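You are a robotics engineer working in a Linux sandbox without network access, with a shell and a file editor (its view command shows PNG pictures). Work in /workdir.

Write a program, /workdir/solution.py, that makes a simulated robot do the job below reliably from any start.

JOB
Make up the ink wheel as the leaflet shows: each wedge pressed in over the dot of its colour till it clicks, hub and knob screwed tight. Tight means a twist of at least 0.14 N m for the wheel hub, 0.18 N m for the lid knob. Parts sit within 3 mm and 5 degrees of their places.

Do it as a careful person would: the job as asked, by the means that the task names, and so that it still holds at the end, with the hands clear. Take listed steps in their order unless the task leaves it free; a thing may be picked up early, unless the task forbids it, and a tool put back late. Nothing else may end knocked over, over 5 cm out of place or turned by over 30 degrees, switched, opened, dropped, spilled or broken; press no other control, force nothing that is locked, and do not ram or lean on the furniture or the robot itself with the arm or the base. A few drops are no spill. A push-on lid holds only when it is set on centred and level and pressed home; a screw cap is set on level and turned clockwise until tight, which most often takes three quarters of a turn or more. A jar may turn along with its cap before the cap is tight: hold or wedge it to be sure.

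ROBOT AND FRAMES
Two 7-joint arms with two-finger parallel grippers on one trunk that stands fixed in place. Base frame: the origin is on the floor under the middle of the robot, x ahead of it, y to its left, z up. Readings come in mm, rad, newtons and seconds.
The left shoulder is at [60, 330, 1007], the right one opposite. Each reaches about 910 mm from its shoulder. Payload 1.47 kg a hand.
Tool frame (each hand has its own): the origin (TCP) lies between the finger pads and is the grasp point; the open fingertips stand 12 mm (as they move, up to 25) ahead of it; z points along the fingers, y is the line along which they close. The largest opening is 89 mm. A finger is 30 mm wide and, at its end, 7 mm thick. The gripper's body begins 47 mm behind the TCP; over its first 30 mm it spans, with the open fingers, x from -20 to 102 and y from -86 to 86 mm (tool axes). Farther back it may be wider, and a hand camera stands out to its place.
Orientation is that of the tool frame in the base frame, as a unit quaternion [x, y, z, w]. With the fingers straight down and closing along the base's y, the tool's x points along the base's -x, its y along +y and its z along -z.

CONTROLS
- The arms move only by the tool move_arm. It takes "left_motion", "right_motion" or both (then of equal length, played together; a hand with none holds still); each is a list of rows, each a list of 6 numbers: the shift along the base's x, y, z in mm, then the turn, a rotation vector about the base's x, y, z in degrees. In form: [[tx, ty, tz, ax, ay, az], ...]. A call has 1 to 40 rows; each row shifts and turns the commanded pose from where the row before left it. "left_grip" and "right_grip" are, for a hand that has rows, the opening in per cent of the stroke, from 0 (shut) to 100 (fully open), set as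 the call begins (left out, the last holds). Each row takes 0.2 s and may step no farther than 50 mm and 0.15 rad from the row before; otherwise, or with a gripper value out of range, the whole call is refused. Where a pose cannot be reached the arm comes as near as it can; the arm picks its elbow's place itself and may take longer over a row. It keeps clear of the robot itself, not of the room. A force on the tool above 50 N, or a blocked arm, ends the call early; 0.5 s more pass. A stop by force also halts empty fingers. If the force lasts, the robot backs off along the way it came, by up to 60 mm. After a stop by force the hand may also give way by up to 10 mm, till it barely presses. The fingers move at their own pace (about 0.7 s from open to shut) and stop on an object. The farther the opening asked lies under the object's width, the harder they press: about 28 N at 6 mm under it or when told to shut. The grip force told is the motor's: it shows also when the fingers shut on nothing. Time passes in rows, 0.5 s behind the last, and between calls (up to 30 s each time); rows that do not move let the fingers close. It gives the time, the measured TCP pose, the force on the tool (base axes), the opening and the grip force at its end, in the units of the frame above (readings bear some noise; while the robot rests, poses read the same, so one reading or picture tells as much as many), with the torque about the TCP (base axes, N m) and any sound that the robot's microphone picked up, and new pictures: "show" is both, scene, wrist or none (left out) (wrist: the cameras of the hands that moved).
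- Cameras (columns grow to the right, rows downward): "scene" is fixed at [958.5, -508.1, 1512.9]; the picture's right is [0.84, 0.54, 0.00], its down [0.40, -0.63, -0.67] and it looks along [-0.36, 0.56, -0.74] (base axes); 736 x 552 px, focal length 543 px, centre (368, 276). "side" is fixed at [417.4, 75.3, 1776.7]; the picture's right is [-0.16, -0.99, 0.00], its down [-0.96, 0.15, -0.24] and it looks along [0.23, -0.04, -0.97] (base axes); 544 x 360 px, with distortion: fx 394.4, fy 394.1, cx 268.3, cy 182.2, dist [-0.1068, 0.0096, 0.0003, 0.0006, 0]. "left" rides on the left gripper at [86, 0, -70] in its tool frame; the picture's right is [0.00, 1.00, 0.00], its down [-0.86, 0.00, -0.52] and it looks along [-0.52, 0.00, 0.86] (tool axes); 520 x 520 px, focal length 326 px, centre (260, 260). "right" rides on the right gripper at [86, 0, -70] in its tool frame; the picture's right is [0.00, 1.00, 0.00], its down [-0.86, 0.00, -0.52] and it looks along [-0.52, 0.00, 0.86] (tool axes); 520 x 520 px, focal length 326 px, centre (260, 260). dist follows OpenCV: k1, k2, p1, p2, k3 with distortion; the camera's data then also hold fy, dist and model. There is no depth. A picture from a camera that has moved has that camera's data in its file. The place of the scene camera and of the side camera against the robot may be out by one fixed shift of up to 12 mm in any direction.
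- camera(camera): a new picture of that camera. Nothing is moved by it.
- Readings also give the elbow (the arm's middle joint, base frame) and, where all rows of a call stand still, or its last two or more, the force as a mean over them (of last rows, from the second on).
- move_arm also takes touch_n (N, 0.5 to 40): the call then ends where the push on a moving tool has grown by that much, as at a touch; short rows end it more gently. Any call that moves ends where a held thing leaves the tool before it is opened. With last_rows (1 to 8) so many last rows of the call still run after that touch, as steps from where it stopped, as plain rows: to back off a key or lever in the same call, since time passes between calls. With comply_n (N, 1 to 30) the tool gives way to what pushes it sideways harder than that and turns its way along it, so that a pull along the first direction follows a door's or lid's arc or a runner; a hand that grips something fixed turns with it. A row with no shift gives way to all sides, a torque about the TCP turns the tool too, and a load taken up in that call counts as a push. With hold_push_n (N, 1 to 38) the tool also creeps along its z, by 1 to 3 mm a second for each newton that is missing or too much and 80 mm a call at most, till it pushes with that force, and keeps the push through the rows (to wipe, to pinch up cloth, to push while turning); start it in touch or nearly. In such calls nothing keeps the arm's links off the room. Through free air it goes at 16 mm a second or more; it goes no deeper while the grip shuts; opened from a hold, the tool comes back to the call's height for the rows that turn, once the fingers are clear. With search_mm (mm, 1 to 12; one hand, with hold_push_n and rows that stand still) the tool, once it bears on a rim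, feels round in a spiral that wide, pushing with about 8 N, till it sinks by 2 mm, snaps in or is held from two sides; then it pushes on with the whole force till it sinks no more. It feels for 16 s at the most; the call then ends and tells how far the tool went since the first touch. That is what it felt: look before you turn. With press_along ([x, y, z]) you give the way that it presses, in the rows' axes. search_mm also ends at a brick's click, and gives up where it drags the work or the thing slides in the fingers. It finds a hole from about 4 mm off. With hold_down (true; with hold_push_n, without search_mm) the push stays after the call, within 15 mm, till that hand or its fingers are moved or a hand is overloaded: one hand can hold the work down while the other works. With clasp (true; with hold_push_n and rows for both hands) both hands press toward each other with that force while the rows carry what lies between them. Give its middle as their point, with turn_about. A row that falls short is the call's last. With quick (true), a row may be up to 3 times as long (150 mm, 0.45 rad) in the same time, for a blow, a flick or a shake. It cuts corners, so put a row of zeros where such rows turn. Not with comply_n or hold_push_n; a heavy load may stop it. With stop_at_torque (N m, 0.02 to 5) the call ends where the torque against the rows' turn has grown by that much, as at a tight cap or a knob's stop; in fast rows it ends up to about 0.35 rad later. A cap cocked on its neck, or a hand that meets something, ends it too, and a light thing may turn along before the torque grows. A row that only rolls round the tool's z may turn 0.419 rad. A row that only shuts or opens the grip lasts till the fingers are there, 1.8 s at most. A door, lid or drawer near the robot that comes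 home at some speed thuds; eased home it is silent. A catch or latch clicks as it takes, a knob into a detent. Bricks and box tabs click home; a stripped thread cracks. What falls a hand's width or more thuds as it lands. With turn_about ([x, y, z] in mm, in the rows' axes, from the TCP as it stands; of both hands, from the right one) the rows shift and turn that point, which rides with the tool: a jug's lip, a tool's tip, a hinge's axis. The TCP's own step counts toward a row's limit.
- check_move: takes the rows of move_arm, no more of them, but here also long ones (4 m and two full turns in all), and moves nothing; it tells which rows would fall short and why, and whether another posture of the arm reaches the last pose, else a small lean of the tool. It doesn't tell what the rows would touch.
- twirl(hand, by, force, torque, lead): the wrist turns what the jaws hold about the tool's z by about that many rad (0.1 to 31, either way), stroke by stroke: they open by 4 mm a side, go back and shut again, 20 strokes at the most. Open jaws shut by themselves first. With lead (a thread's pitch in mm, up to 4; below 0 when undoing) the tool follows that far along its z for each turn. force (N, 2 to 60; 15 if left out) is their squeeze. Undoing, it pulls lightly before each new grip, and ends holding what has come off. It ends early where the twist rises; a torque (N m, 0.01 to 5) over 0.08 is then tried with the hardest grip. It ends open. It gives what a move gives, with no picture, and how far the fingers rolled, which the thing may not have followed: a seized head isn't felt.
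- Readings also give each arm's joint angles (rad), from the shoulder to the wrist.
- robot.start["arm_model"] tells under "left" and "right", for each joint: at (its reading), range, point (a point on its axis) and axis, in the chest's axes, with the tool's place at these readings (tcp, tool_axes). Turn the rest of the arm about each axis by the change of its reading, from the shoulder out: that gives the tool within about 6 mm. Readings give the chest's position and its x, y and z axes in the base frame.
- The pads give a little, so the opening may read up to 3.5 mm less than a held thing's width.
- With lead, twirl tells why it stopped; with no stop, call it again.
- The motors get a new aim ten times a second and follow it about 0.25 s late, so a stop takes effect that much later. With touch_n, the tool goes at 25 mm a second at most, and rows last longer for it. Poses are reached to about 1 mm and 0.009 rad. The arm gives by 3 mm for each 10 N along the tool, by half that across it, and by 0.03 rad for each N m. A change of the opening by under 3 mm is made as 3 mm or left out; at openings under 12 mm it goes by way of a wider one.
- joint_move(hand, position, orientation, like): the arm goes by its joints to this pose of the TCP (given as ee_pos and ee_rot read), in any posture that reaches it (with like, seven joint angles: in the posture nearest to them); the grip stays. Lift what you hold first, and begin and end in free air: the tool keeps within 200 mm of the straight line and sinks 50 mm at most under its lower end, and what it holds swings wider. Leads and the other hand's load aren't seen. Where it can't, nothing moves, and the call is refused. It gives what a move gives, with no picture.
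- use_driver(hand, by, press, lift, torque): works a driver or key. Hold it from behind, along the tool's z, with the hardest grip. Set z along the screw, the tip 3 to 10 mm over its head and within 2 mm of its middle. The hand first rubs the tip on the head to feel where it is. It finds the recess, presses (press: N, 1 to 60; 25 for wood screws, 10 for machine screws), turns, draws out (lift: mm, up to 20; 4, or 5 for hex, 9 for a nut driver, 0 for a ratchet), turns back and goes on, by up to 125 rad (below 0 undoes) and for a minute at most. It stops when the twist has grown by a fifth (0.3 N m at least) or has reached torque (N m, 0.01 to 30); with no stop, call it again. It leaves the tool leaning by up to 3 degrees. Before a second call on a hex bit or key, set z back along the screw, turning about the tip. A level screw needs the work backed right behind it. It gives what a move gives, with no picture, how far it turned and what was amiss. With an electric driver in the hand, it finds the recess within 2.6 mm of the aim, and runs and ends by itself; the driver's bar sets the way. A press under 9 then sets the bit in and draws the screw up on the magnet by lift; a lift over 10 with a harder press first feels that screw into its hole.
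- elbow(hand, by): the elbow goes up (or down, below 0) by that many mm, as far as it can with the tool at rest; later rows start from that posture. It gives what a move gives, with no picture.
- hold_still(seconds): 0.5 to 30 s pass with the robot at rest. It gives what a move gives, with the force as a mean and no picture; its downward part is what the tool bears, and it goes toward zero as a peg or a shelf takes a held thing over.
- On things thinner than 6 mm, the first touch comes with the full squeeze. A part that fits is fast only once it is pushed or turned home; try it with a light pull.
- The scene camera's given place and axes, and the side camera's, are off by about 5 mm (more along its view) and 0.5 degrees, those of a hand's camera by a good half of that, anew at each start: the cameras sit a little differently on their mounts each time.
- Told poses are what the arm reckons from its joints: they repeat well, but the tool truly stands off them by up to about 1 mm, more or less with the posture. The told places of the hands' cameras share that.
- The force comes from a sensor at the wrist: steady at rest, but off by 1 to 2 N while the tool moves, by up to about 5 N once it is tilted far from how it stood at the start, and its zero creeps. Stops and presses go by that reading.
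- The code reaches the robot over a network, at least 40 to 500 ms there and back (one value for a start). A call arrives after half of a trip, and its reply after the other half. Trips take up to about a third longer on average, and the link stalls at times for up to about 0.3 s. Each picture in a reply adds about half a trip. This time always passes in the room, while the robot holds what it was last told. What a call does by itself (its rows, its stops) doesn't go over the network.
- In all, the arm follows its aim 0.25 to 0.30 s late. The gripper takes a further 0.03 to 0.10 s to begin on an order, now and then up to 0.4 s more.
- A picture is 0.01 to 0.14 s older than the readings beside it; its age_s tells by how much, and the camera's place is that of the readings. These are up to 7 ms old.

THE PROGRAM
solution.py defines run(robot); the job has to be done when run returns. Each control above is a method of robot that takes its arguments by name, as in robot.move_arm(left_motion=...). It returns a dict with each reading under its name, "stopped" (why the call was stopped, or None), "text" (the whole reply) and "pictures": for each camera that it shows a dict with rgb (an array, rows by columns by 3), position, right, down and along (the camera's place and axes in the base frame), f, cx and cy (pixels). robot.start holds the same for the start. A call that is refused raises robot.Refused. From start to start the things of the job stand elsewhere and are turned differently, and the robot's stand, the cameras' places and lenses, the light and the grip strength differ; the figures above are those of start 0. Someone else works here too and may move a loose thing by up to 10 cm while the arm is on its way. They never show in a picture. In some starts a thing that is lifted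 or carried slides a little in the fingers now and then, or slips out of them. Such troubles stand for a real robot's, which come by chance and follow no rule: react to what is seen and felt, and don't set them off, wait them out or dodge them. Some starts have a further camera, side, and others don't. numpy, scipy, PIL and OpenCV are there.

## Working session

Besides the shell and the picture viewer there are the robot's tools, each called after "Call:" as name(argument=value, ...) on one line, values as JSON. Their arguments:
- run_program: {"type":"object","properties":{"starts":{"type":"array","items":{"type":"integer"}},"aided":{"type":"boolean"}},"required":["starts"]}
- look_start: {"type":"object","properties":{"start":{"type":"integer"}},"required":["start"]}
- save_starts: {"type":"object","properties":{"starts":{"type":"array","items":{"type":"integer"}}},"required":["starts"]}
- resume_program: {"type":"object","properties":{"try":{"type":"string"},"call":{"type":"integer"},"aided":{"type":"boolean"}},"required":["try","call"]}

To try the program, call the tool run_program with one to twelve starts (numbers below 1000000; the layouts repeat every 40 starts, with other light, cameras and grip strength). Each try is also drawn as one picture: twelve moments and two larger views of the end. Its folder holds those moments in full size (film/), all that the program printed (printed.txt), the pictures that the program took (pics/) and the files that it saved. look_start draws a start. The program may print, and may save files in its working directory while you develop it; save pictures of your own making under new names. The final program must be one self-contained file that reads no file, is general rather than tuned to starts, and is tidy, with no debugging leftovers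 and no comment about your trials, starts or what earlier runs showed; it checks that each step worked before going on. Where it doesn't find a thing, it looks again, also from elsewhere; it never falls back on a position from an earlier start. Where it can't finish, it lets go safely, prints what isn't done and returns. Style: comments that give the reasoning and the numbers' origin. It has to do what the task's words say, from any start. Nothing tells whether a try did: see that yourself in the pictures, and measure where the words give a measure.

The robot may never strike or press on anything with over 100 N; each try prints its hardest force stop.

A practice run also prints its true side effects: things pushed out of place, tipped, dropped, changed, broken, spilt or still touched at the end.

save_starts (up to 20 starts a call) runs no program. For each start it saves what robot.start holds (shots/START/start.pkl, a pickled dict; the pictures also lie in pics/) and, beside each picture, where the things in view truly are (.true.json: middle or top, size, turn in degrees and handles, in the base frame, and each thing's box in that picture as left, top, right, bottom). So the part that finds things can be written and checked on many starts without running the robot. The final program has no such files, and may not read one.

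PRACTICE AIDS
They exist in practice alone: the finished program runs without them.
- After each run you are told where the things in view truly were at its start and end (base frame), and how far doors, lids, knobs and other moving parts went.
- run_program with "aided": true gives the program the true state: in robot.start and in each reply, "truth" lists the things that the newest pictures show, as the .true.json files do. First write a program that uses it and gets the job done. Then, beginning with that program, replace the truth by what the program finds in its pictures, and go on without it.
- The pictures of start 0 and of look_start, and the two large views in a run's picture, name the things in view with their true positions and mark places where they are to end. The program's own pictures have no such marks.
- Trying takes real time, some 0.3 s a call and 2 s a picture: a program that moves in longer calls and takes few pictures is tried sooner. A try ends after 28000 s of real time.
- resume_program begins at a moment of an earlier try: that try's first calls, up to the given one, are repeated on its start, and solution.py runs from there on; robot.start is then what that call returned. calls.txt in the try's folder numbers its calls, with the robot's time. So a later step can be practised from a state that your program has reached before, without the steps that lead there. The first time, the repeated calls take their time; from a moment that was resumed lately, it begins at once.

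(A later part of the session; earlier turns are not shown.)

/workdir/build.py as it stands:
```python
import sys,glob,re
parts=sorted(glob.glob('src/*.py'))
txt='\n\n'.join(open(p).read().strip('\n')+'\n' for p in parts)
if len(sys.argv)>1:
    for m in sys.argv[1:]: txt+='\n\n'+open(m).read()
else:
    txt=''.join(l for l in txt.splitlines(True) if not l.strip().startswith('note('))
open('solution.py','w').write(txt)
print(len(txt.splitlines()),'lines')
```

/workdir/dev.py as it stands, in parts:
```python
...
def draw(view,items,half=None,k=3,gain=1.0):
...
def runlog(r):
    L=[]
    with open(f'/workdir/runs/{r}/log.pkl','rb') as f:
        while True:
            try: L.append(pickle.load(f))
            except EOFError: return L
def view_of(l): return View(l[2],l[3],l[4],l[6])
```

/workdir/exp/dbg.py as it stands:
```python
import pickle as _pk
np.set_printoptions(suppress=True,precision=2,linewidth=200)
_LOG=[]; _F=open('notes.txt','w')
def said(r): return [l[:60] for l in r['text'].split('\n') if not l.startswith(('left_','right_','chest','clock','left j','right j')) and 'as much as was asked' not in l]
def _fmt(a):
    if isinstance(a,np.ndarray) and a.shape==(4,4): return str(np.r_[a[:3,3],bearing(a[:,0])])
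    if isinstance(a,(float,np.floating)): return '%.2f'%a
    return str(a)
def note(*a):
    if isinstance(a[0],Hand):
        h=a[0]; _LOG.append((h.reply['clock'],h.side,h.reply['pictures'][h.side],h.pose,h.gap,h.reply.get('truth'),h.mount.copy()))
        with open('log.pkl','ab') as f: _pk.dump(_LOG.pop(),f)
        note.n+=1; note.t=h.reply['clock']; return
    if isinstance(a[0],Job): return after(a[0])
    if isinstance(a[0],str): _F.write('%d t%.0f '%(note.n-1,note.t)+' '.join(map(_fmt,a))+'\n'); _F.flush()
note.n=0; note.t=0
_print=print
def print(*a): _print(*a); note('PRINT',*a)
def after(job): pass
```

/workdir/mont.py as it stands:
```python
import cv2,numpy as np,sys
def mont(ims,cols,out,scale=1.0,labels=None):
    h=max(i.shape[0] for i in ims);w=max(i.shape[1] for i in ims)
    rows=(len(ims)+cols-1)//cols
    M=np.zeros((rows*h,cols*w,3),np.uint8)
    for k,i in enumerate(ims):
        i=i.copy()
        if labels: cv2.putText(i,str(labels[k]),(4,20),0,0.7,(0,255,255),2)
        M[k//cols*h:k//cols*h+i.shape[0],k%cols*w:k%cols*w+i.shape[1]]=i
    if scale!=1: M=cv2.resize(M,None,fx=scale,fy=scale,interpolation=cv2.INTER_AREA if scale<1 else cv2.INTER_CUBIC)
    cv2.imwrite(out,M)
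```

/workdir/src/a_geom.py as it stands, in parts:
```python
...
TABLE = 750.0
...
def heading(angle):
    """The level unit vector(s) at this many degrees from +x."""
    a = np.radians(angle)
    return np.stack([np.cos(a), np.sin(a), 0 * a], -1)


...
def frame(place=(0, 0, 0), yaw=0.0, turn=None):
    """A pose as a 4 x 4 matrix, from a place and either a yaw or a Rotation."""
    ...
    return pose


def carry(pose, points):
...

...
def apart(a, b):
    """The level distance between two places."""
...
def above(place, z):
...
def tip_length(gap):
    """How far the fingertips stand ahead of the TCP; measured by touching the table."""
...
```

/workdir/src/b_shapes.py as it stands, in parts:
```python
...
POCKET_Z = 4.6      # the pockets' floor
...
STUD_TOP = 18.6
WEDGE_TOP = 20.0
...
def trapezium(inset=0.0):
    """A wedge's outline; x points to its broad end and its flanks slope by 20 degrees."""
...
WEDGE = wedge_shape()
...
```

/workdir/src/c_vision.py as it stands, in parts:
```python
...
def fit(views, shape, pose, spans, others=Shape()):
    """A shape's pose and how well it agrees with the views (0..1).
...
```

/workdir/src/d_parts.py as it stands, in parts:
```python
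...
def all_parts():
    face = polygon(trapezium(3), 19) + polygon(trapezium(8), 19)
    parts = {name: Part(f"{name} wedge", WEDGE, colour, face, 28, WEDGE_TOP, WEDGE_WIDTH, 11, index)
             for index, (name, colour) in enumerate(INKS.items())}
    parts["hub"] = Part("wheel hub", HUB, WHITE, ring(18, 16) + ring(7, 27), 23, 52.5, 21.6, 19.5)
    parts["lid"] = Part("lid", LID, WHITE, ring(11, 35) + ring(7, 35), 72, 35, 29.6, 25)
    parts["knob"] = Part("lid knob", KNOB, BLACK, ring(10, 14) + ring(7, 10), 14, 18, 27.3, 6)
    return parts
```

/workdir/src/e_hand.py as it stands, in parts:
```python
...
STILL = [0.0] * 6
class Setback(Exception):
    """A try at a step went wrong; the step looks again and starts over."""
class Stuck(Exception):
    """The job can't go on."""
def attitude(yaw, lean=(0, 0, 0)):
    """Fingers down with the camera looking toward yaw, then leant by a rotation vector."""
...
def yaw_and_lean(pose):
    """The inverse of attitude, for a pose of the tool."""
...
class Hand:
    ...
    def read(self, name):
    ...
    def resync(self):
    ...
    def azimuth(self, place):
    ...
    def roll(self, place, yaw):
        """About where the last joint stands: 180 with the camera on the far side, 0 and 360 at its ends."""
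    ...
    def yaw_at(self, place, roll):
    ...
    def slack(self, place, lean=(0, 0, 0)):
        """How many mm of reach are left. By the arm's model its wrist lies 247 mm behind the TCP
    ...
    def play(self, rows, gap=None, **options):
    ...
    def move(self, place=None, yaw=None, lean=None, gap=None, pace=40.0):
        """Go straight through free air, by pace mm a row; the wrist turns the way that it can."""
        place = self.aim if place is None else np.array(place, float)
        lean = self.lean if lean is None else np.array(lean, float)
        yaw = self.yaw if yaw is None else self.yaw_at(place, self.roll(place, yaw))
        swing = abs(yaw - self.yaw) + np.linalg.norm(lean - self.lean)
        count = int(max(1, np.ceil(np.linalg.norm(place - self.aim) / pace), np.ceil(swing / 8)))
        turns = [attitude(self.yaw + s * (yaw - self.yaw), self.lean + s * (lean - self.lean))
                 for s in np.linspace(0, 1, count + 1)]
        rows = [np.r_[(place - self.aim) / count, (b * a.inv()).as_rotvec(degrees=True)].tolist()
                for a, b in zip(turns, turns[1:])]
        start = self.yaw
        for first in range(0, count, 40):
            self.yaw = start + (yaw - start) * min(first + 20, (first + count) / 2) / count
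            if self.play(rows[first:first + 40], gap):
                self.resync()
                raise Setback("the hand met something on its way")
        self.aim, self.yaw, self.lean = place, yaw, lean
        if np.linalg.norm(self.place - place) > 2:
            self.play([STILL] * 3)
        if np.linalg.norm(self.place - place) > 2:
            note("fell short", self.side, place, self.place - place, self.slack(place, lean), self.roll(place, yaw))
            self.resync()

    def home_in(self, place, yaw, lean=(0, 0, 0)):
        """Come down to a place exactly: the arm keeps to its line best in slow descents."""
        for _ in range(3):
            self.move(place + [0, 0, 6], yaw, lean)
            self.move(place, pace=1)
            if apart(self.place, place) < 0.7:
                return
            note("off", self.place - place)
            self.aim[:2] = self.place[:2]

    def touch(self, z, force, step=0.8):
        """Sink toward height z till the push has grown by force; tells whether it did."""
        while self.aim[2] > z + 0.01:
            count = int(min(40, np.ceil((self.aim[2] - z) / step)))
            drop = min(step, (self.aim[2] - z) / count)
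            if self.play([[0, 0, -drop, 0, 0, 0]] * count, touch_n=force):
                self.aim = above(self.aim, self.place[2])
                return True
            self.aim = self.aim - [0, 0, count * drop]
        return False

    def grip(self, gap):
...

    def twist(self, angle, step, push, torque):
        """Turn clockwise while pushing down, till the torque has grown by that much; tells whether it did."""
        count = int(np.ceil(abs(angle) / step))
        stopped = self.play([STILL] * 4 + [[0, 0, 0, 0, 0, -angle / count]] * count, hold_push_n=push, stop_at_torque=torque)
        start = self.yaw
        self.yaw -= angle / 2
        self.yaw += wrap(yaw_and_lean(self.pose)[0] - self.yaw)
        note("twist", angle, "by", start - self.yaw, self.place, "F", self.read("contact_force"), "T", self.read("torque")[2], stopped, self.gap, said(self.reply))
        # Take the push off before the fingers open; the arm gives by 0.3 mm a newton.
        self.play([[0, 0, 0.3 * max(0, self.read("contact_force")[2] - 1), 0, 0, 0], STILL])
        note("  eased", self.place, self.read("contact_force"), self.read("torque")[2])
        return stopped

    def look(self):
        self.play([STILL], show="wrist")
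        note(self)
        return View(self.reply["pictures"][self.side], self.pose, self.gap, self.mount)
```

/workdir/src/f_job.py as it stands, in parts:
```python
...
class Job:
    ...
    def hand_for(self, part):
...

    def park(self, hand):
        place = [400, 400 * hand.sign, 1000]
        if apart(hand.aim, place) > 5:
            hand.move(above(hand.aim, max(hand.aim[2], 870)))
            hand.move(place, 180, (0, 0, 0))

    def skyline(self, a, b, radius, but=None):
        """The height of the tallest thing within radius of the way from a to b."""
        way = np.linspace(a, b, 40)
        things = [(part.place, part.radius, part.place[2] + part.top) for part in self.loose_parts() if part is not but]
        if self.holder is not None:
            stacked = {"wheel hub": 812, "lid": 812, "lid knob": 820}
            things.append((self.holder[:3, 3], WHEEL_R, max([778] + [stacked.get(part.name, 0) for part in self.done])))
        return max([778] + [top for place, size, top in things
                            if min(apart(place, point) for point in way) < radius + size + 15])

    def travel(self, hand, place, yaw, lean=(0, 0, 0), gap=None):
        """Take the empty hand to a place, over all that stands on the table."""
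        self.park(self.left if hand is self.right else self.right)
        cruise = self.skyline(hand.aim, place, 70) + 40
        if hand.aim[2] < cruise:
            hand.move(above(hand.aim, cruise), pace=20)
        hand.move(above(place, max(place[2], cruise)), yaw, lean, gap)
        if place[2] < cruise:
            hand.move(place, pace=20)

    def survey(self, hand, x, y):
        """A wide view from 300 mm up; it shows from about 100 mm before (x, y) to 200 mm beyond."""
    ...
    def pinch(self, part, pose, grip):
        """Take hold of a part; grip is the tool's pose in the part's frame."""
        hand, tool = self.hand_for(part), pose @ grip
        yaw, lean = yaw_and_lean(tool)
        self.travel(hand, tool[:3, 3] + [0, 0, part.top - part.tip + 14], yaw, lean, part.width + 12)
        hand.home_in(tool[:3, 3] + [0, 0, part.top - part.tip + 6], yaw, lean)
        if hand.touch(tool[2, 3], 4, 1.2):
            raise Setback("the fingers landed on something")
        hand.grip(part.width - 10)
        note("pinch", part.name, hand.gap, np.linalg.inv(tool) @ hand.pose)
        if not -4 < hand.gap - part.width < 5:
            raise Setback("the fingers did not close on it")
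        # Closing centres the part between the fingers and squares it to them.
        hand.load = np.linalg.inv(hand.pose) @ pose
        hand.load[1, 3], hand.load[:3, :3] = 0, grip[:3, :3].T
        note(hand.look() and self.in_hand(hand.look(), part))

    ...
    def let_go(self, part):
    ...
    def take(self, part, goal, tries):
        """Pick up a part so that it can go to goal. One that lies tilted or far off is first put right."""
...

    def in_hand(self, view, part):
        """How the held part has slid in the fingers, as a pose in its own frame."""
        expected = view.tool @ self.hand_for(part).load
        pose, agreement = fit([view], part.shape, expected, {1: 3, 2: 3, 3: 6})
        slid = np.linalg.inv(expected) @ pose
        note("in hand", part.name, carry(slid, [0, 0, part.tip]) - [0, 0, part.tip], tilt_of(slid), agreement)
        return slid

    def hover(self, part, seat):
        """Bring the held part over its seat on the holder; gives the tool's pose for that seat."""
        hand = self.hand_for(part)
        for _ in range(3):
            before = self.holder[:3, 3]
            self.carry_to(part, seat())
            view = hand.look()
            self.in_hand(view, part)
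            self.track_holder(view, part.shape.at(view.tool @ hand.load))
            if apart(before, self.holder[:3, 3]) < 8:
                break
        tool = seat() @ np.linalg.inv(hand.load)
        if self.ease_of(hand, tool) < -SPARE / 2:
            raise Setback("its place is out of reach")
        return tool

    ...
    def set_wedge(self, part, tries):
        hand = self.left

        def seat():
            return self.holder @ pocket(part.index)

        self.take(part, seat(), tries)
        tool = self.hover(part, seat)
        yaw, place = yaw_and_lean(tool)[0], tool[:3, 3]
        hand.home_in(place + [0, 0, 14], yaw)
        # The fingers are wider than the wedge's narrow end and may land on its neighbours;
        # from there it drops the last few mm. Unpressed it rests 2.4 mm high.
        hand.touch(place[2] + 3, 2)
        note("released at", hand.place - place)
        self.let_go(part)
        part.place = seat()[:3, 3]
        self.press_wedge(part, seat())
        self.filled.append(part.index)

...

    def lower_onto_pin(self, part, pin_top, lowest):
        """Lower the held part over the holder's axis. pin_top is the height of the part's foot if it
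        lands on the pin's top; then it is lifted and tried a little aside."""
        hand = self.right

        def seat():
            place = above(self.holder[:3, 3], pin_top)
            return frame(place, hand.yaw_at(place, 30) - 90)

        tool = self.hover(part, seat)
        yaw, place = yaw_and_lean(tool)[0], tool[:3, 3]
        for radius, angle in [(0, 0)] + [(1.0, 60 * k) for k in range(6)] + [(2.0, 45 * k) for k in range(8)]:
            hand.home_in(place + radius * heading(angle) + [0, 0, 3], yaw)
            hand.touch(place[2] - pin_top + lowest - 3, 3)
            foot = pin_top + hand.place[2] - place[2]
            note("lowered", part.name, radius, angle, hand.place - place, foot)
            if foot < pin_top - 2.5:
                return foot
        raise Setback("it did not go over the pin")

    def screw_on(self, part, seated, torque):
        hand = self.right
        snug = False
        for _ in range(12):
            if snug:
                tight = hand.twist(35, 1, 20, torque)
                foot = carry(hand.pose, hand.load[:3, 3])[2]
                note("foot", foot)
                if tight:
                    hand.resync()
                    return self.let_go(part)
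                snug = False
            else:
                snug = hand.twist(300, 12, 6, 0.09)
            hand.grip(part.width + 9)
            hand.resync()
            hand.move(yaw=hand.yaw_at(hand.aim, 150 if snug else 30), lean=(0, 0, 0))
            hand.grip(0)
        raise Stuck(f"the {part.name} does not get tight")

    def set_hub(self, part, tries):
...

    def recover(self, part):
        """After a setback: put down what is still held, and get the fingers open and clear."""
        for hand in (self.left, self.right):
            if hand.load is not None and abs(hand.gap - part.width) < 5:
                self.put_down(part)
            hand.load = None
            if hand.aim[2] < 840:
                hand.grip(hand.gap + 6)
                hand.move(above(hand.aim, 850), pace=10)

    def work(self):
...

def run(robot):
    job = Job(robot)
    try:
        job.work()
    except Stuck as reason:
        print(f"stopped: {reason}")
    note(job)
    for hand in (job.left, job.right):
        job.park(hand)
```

View /workdir/v/inhand.png

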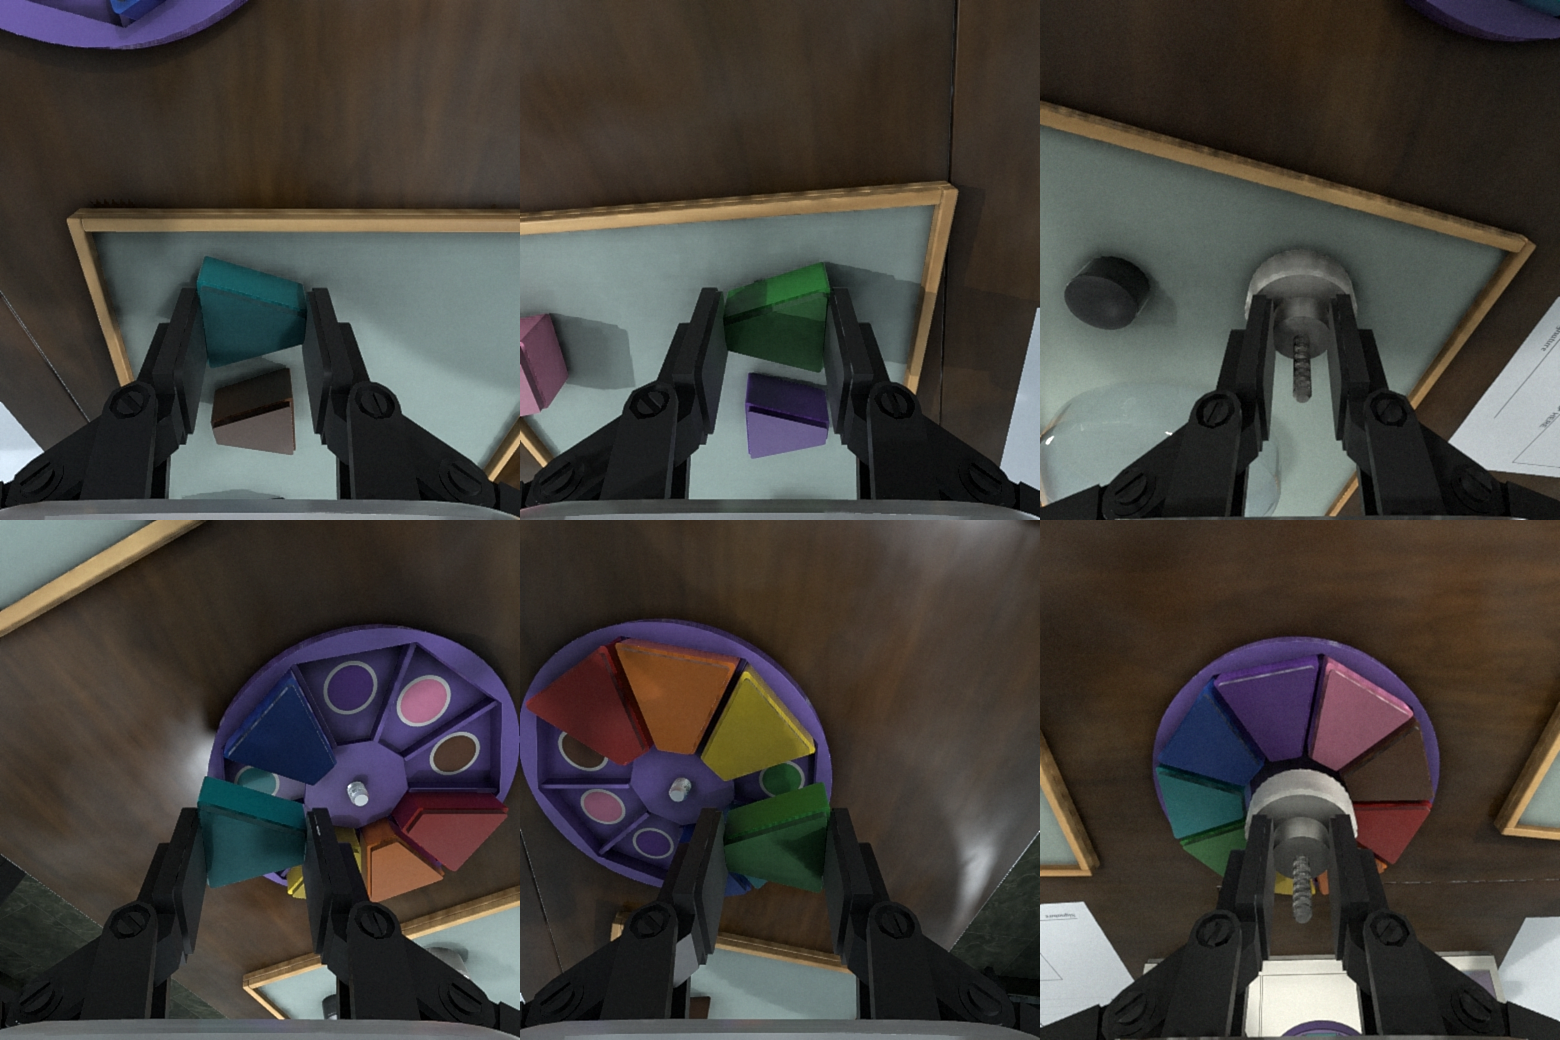

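```bash
cd /workdir && cat > a3.py <<'E'
exec(open('dev.py').read())
np.set_printoptions(suppress=True,precision=2,linewidth=200)
L=runlog('015_start6')
ims=[]
for i in (14,15,19,20,130,131):
    v=view_of(L[i]); 
    best=None
    for side in (90,-90):
        turn=attitude(side); grip=frame([0,0,10]-tip_length(38)*turn.apply([0,0,1]),turn=turn)
        e=v.tool@np.linalg.inv(grip)
        p,q=fit([v],WEDGE,e,{1:2,2:2})
        if best is None or q>best[1]: best=(p,q,e)
    p,q,e=best; print(i,(np.linalg.inv(e)@p)[:3,3],q)
    ims.append(draw(v,[(WEDGE,p)],70,4,1.8))
cv2.imwrite('v/inhand.png',np.vstack([np.hstack(ims[0::2]),np.hstack(ims[1::2])]))
E
python3 a3.py
```

```text
14 [ 0.   -0.15  0.15] 0.4766567869241847
15 [ 0.   -0.38 -0.58] 0.5450800466676091
19 [ 0.   -0.32  0.06] 0.47751308908296186
20 [-0.    0.58 -2.03] 0.40061679515209825
130 [-0.    0.74 -1.95] 0.4079825583395067
131 [ 0.   -0.72 -1.27] 0.46852037345254144
```

View /workdir/v/inhand.png

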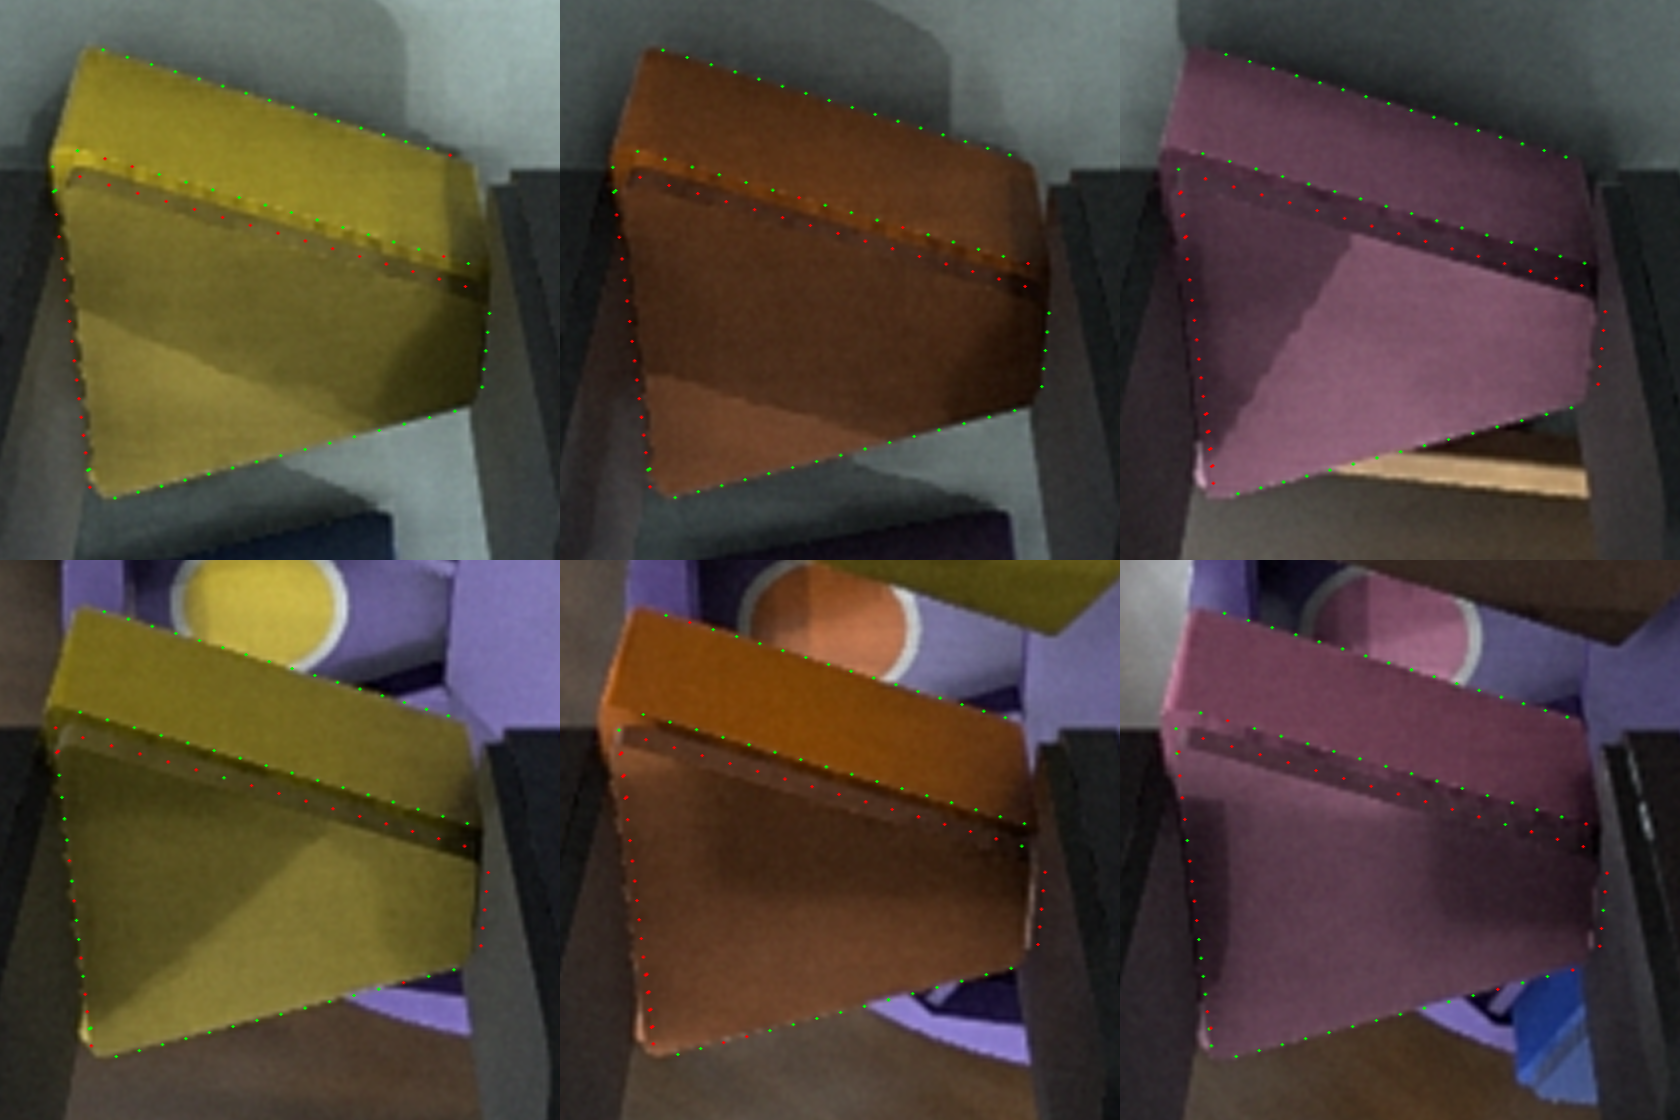

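```bash
cd /workdir && cat truth.py; cat > a4.py <<'E'
import json,glob,numpy as np
tall={}
for s in range(40):
    T={}
    for f in glob.glob(f'shots/{s}/pics/*.true.json'):
        d=json.load(open(f)); d=d if isinstance(d,list) else d.get('things',d)
        for t in d: T.setdefault((t['name'],tuple(t.get('centre',t.get('top',[0])))),t)
    H=[t for t in T.values() if t['name']=='round pad holder']
    Lf=[t for t in T.values() if 'leaflet' in t['name']]
    o=[(t['name'],t['centre'],t['size']) for t in T.values() if 'foot_top_z' in t and t['foot_top_z'][1]>815 and 'leaflet' not in t['name']]
    print(s,H[0]['centre'] if H else None,[(t['centre'],t['size'],t['yaw']) for t in Lf],o)
E
python3 a4.py
```

```text
import json,os,pickle,numpy as np
def things(s):
    T={}
    for c in ['scene','left','right','side']:
        f=f'/workdir/shots/{s}/pics/000_{c}.true.json'
        if os.path.exists(f):
            for t in json.load(open(f))['things']:
                T[(t['name'],tuple(t.get('centre',t.get('top',[]))))]=t
    return list(T.values())
def start(s): return pickle.load(open(f'/workdir/shots/{s}/start.pkl','rb'))
0 [698.0, 12.0, 759.0] [] []
1 [615.0, -38.0, 759.0] [] []
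2 [744.0, -14.0, 759.0] [] []
3 [732.0, -63.0, 759.0] [] []
4 [737.0, -137.0, 759.0] [] []
5 [677.0, -5.0, 759.0] [] []
6 [638.0, -8.0, 759.0] [] []
7 [638.0, -100.0, 759.0] [] []
8 [674.0, -56.0, 759.0] [] []
9 [582.0, -100.0, 759.0] [] []
10 [669.0, 2.0, 759.0] [] []
11 [731.0, -104.0, 759.0] [] []
12 [633.0, -32.0, 759.0] [([880.0, -45.0, 943.0], [270.0, 263.0, 387.0], -90.0)] []
13 [738.0, 74.0, 759.0] [] []
14 [690.0, 95.0, 759.0] [] []
15 [722.0, -61.0, 759.0] [] []
16 [594.0, -102.0, 759.0] [] []
17 [735.0, -17.0, 759.0] [] []
18 [609.0, -66.0, 759.0] [] []
19 [635.0, -10.0, 759.0] [] []
20 [635.0, -40.0, 759.0] [] []
21 [726.0, 26.0, 759.0] [] []
22 [554.0, -130.0, 759.0] [] []
23 [684.0, 9.0, 759.0] [] []
24 [551.0, 76.0, 759.0] [] []
25 [691.0, -54.0, 759.0] [] []
26 [619.0, 3.0, 759.0] [] []
27 [656.0, -45.0, 759.0] [] []
28 [697.0, -146.0, 759.0] [] []
29 [699.0, -3.0, 759.0] [] []
30 [639.0, -73.0, 759.0] [] []
31 [683.0, 41.0, 759.0] [] []
32 [649.0, -60.0, 759.0] [] []
33 [697.0, 51.0, 759.0] [] []
34 [635.0, -73.0, 759.0] [] []
35 [714.0, 26.0, 759.0] [] []
36 [691.0, -43.0, 759.0] [] []
37 [705.0, 24.0, 759.0] [] []
38 [703.0, 28.0, 759.0] [] []
39 [714.0, -81.0, 759.0] [] []
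```

```bash
cd /workdir && python3 - <<'E'
import re
p='src/e_hand.py'; s=open(p).read()
old=s[s.index("    def home_in("):s.index("    def touch(")]
new='''    def jump(self, place, roll):
        """Go by the joints to a high, free place, into the posture with the elbow on top."""
        place = np.array(place, float)
        yaw = self.yaw_at(place, roll)
        like = [np.radians(-self.sign * self.azimuth(place)), 0, 0, 1.8, 0, 1.3, np.radians(roll - 180)]
        self.reply = self.robot.joint_move(hand=self.side, position=place.tolist(),
                                           orientation=attitude(yaw).as_quat().tolist(), like=like)
        self.yaw = yaw
        self.resync()
        note("jump", self.side, place, self.place - place, self.read("joint angles"), said(self.reply))

    def home_in(self, place, rise, yaw, lean=(0, 0, 0), force=3):
        """Come down to a place exactly, from rise above it; tells whether a touch came first.

        The arm keeps to its line best in slow descents, to about 0.4 mm.
        """
        for _ in range(5):
            self.move(place + [0, 0, rise], yaw, lean)
            if apart(self.place, place) > 3:
                break
            touched = self.touch(place[2], force, 1)
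            if touched or apart(self.place, place) < 0.7:
                return touched
            note("off", self.place - place)
            self.aim[:2] = self.place[:2]
        raise Setback("the arm does not get there")

'''
s=s.replace(old,new)
old=s[s.index("    def twist("):s.index("    def look(")]
new='''    def twist(self, angle, step, push, torque):
        """Turn clockwise while pushing down, till the torque has grown by that much.

        Gives the angle turned, and whether the torque stopped it.
        """
        count, start = int(np.ceil(abs(angle) / step)), self.yaw
        rows = [STILL] * 4 + [[0, 0, 0, 0, 0, -angle / count]] * count
        stopped = self.play(rows, hold_push_n=push, stop_at_torque=torque)
        self.yaw -= angle / 2
        self.resync()
        note("twist", angle, "by", start - self.yaw, self.place, "F", self.read("contact_force"), "T", self.read("torque")[2], stopped, self.gap, said(self.reply))
        return start - self.yaw, stopped

'''
s=s.replace(old,new)
s=s.replace('''self.slack(place, lean), self.roll(place, yaw))''','''self.slack(place, lean), self.roll(place, yaw), self.read("joint angles"))''')
open(p,'w').write(s)

p='src/f_job.py'; s=open(p).read()
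old=s[s.index("    def park("):s.index("    def skyline(")]
new='''    def park(self, hand):
        place = [400, 400 * hand.sign, 1000]
        if apart(hand.aim, place) > 5:
            hand.move(above(hand.aim, max(hand.aim[2], 870)))
            hand.move(place, 180, (0, 0, 0))

'''
s=s.replace(old,new)
s=s.replace('''        self.park(self.left if hand is self.right else self.right)
        cruise''','''        self.park(self.left if hand is self.right else self.right)
        joints = hand.read("joint angles")
        if place[2] < 950 and (joints[1] < 0.05 or abs(joints[2]) > 0.7):
            # Rows that take the upper arm through the upright swing the elbow aside, in the end
            # so far that the shoulder is at its stop. So that stretch is made by the joints.
            self.park(hand)
            hand.jump(hand.aim, 180)
            hand.jump(above(hand.shoulder + 560 * heading(hand.azimuth(place)), 930), 180)
        cruise''')
old=s[s.index("        self.travel(hand, tool[:3, 3] + [0, 0, part.top - part.tip + 14]"):s.index("        hand.grip(part.width - 10)")]
new='''        rise = part.top - part.tip + 5
        self.travel(hand, tool[:3, 3] + [0, 0, rise + 8], yaw, lean, part.width + 12)
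        if hand.home_in(tool[:3, 3], rise, yaw, lean, 4):
            raise Setback("the fingers landed on something")
'''
s=s.replace(old,new)
old=s[s.index("    def in_hand("):s.index("    def hover(")]
new='''    def in_hand(self, view, part):
        """How far the held part has slid in the fingers, as far as the camera can tell."""
        expected = view.tool @ self.hand_for(part).load
        pose, agreement = fit([view], part.shape, expected, {1: 6})
        slid = (np.linalg.inv(expected) @ pose)[1, 3]
        note("in hand", part.name, slid, agreement, true_load(self.hand_for(part), part, expected))
        return slid

'''
s=s.replace(old,new)
old=s[s.index("        yaw, place = yaw_and_lean(tool)[0], tool[:3, 3]\n        hand.home_in(place + [0, 0, 14]"):s.index('        note("released at"')]
new='''        # Unpressed, the wedge rests 2.4 mm high. The inner finger is wider than the wedge's narrow end,
        # so it has to stay over any neighbour: it would drag the holder along as it opens.
        place = tool[:3, 3]
        height = place[2] + 3
        if {(part.index - 1) % 9, (part.index + 1) % 9} & set(self.filled):
            height = TABLE + POCKET_Z + WEDGE_TOP + tip_length(part.width) + 2
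        if hand.home_in(above(place, height), place[2] + 17 - height, yaw_and_lean(tool)[0], force=2):
            note("touched", hand.place - place)
            hand.move(hand.aim + [0, 0, 1.5])
'''
s=s.replace(old,new)
old=s[s.index("    def lower_onto_pin("):s.index("    def recover(")]
new='''    def lower_onto_pin(self, part, pin_top, lowest):
        """Lower the held part over the holder's axis. pin_top is the height of the part's foot if it
        lands on the pin's top; then it is lifted and tried a little aside."""
        hand = self.right

        def seat():
            place = above(self.holder[:3, 3], pin_top)
            return frame(place, hand.yaw_at(place, 30) - 90)

        tool = self.hover(part, seat)
        yaw, place = yaw_and_lean(tool)[0], tool[:3, 3]
        for radius, angle in [(0, 0)] + [(1.0, 60 * k) for k in range(6)] + [(2.0, 45 * k) for k in range(8)]:
            hand.home_in(place + radius * heading(angle) + [0, 0, 3], 6, yaw)
            hand.touch(place[2] - pin_top + lowest - 3, 3)
            foot = pin_top + hand.place[2] - place[2]
            note("lowered", part.name, radius, angle, hand.place - place, foot)
            if foot < pin_top - 2.5:
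                return foot
        raise Setback("it did not go over the pin")

    def screw_on(self, part, tips, torque):
        """Run the part down in long strokes, then tighten it slowly; tips is the fingertips' height."""
        hand = self.right
        hand.load = None
        snug, turned = False, 0
        for _ in range(12):
            # The push is what keeps the holder from turning along: 20 N hold it against 0.4 N m.
            angle, stopped = hand.twist(35, 1, 20, torque) if snug else hand.twist(300, 12, 6, 0.09)
            turned += angle
            axis = above(hand.place, tips + tip_length(part.width))
            hand.grip(part.width + 9)
            hand.resync()
            if snug and stopped:
                note("turned", turned)
                return hand.move(hand.aim + [0, 0, part.top - part.tip + 8], pace=6)
            snug = stopped
            hand.move(axis + [0, 0, 6])
            hand.home_in(axis, 6, hand.yaw_at(axis, 150 if snug else 30))
            hand.grip(0)
            note("regrip", hand.place - axis, hand.gap, hand.read("contact_force"))
        raise Stuck(f"the {part.name} does not get tight")

    def height_of(self, place, expected):
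        """The height of a thing's top, felt with the shut fingers."""
        hand = self.right
        self.travel(hand, above(place, expected + tip_length(0) + 12), hand.yaw, gap=0)
        hand.grip(0)
        hand.touch(expected + tip_length(0) - 6, 2)
        height = hand.place[2] - tip_length(0)
        note("felt", expected, height)
        hand.move(hand.aim + [0, 0, 12], pace=6)
        return height

    def set_hub(self, part, tries):
        self.take(part, None, tries)
        self.lower_onto_pin(part, TABLE + STUD_TOP, 758)
        self.screw_on(part, 781, 0.25)
        self.height_of(self.right.aim, 811.2)

    def set_lid(self, part, tries):
        self.take(part, None, tries)
        self.lower_onto_pin(part, 788.5, 762)
        self.let_go(part)

    def set_knob(self, part, tries):
        self.take(part, None, tries)
        self.lower_onto_pin(part, 811.3, 799)
        self.screw_on(part, 809, 0.3)
        self.height_of(self.right.aim, 818)

'''
s=s.replace(old,new)
old=s[s.index("def run(robot):"):]
new='''def run(robot):
    job = Job(robot)
    try:
        job.work()
    except Stuck as reason:
        print(f"stopped: {reason}")
    note(job)
    for hand in (job.left, job.right):
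        hand.grip(hand.gap + 9)
        job.park(hand)
'''
s=s.replace(old,new)
open(p,'w').write(s)
p='src/d_parts.py'; s=open(p).read()
s=s.replace("WEDGE_WIDTH, 11, index","WEDGE_WIDTH, 12, index")
open(p,'w').write(s)
E
cat >> exp/dbg.py <<'E'
_ANG=[90,50,10,-30,-70,-110,-150,170,130]
def true_load(hand,part,expected):
    T=[t for t in hand.reply.get('truth') or [] if t['name']==('ink wedge' if not part.round else {'wheel hub':'wheel hub','lid':'wheel lid','lid knob':'lid knob'}[part.name])]
    if not T: return ''
    t=min(T,key=lambda t:np.linalg.norm(t['centre']-expected[:3,3]-[0,0,10])); c=np.array(t['centre'],float)
    if not part.round:
        P=carry(frame(yaw=_ANG[part.index]),np.c_[trapezium(),np.zeros(4)]); c=c-carry(frame(yaw=t['yaw']),(P.max(0)+P.min(0))/2)
    c[2]-=t['size'][2]/2
    return 'true %s tilt %s'%(carry(np.linalg.inv(expected),c),t['tilt'])
E
cat > exp/e5.py <<'E'
LEAFLET=()
def after(job):
    R=job.right
    # undo torque of the knob, in 1 degree steps
    axis=above(R.aim,809+tip_length(27.3))
    R.move(axis+[0,0,25],R.yaw_at(axis,200),gap=38); R.home_in(axis,12,R.yaw); R.grip(0)
    R.play([STILL]*6,hold_push_n=20)
    for k in range(14):
        R.play([[0,0,0,0,0,1]]*2,hold_push_n=20); note('undo',yaw_and_lean(R.pose)[0],R.read('torque')[2],said(R.reply))
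E
python3 build.py exp/dbg.py exp/e5.py
```

```text
1234 lines
```

Call:
run_program(starts=[6], aided=true)

```text
start 6: the program ran to its end; ended at 598 s after 265 calls; force stops 0; side effects: none; picture: runs/018_start6/film.png
truly, at the start (base frame, mm): round pad holder middle [638.0, -8.0, 759.0], turned 85.0 degrees; ink wedge middle [568.0, 319.0, 765.0], turned -103.0 degrees; ink wedge middle [653.0, 273.0, 765.0], turned -58.0 degrees; ink wedge middle [551.0, 196.0, 765.0], turned -13.0 degrees; ink wedge middle [670.0, 393.0, 765.0], turned 17.0 degrees; ink wedge middle [634.0, 157.0, 765.0], turned 62.0 degrees; ink wedge middle [555.0, 262.0, 765.0], turned -73.0 degrees; ink wedge middle [649.0, 335.0, 765.0], turned -43.0 degrees; ink wedge middle [553.0, 398.0, 765.0], turned -80.0 degrees; ink wedge middle [631.0, 213.0, 765.0], turned 47.0 degrees; wheel lid middle [579.0, -327.0, 773.0], turned 164.0 degrees; wheel hub middle [629.0, -180.0, 781.0], turned -93.0 degrees; lid knob middle [550.0, -194.0, 764.0], turned -82.0 degrees; ink wedge tray middle [606.0, 286.0, 755.0], turned -98.0 degrees; lid tray middle [602.0, -295.0, 755.0], turned -91.0 degrees
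truly, at the end (base frame, mm): round pad holder middle [689.0, -280.0, 759.0], turned 88.0 degrees; ink wedge middle [568.0, 319.0, 765.0], turned -103.0 degrees; ink wedge middle [653.0, 273.0, 765.0], turned -58.0 degrees; ink wedge middle [551.0, 196.0, 765.0], turned -13.0 degrees; ink wedge middle [670.0, 393.0, 765.0], turned 17.0 degrees; ink wedge middle [634.0, 157.0, 765.0], turned 62.0 degrees; ink wedge middle [555.0, 262.0, 765.0], turned -73.0 degrees; ink wedge middle [649.0, 335.0, 765.0], turned -43.0 degrees; ink wedge middle [553.0, 398.0, 765.0], turned -80.0 degrees; ink wedge middle [631.0, 213.0, 765.0], turned 47.0 degrees; wheel lid middle [690.0, -340.0, 795.0], turned 28.0 degrees; wheel hub middle [689.0, -280.0, 786.0], turned -15.0 degrees; lid knob middle [532.0, -410.0, 764.0], turned -88.0 degrees; lid tray middle [572.0, -515.0, 755.0], turned -97.0 degrees; ink wedge tray middle [606.0, 286.0, 755.0], turned -98.0 degrees; rocker blotter middle [780.0, -414.0, 778.0], turned -84.0 degrees
lid: the holder is not where it was; trying again
lid: the fingers did not get down beside the stud; trying again
lid: the fingers did not get down beside the stud; trying again
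lid: the fingers did not get down beside the stud; trying again
lid: the fingers did not get down beside the stud; trying again
lid: the fingers did not get down beside the stud; trying again
lid: the fingers did not get down beside the stud; trying again
lid: the fingers did not get down beside the stud; trying again
stopped: the lid would not go in place
```

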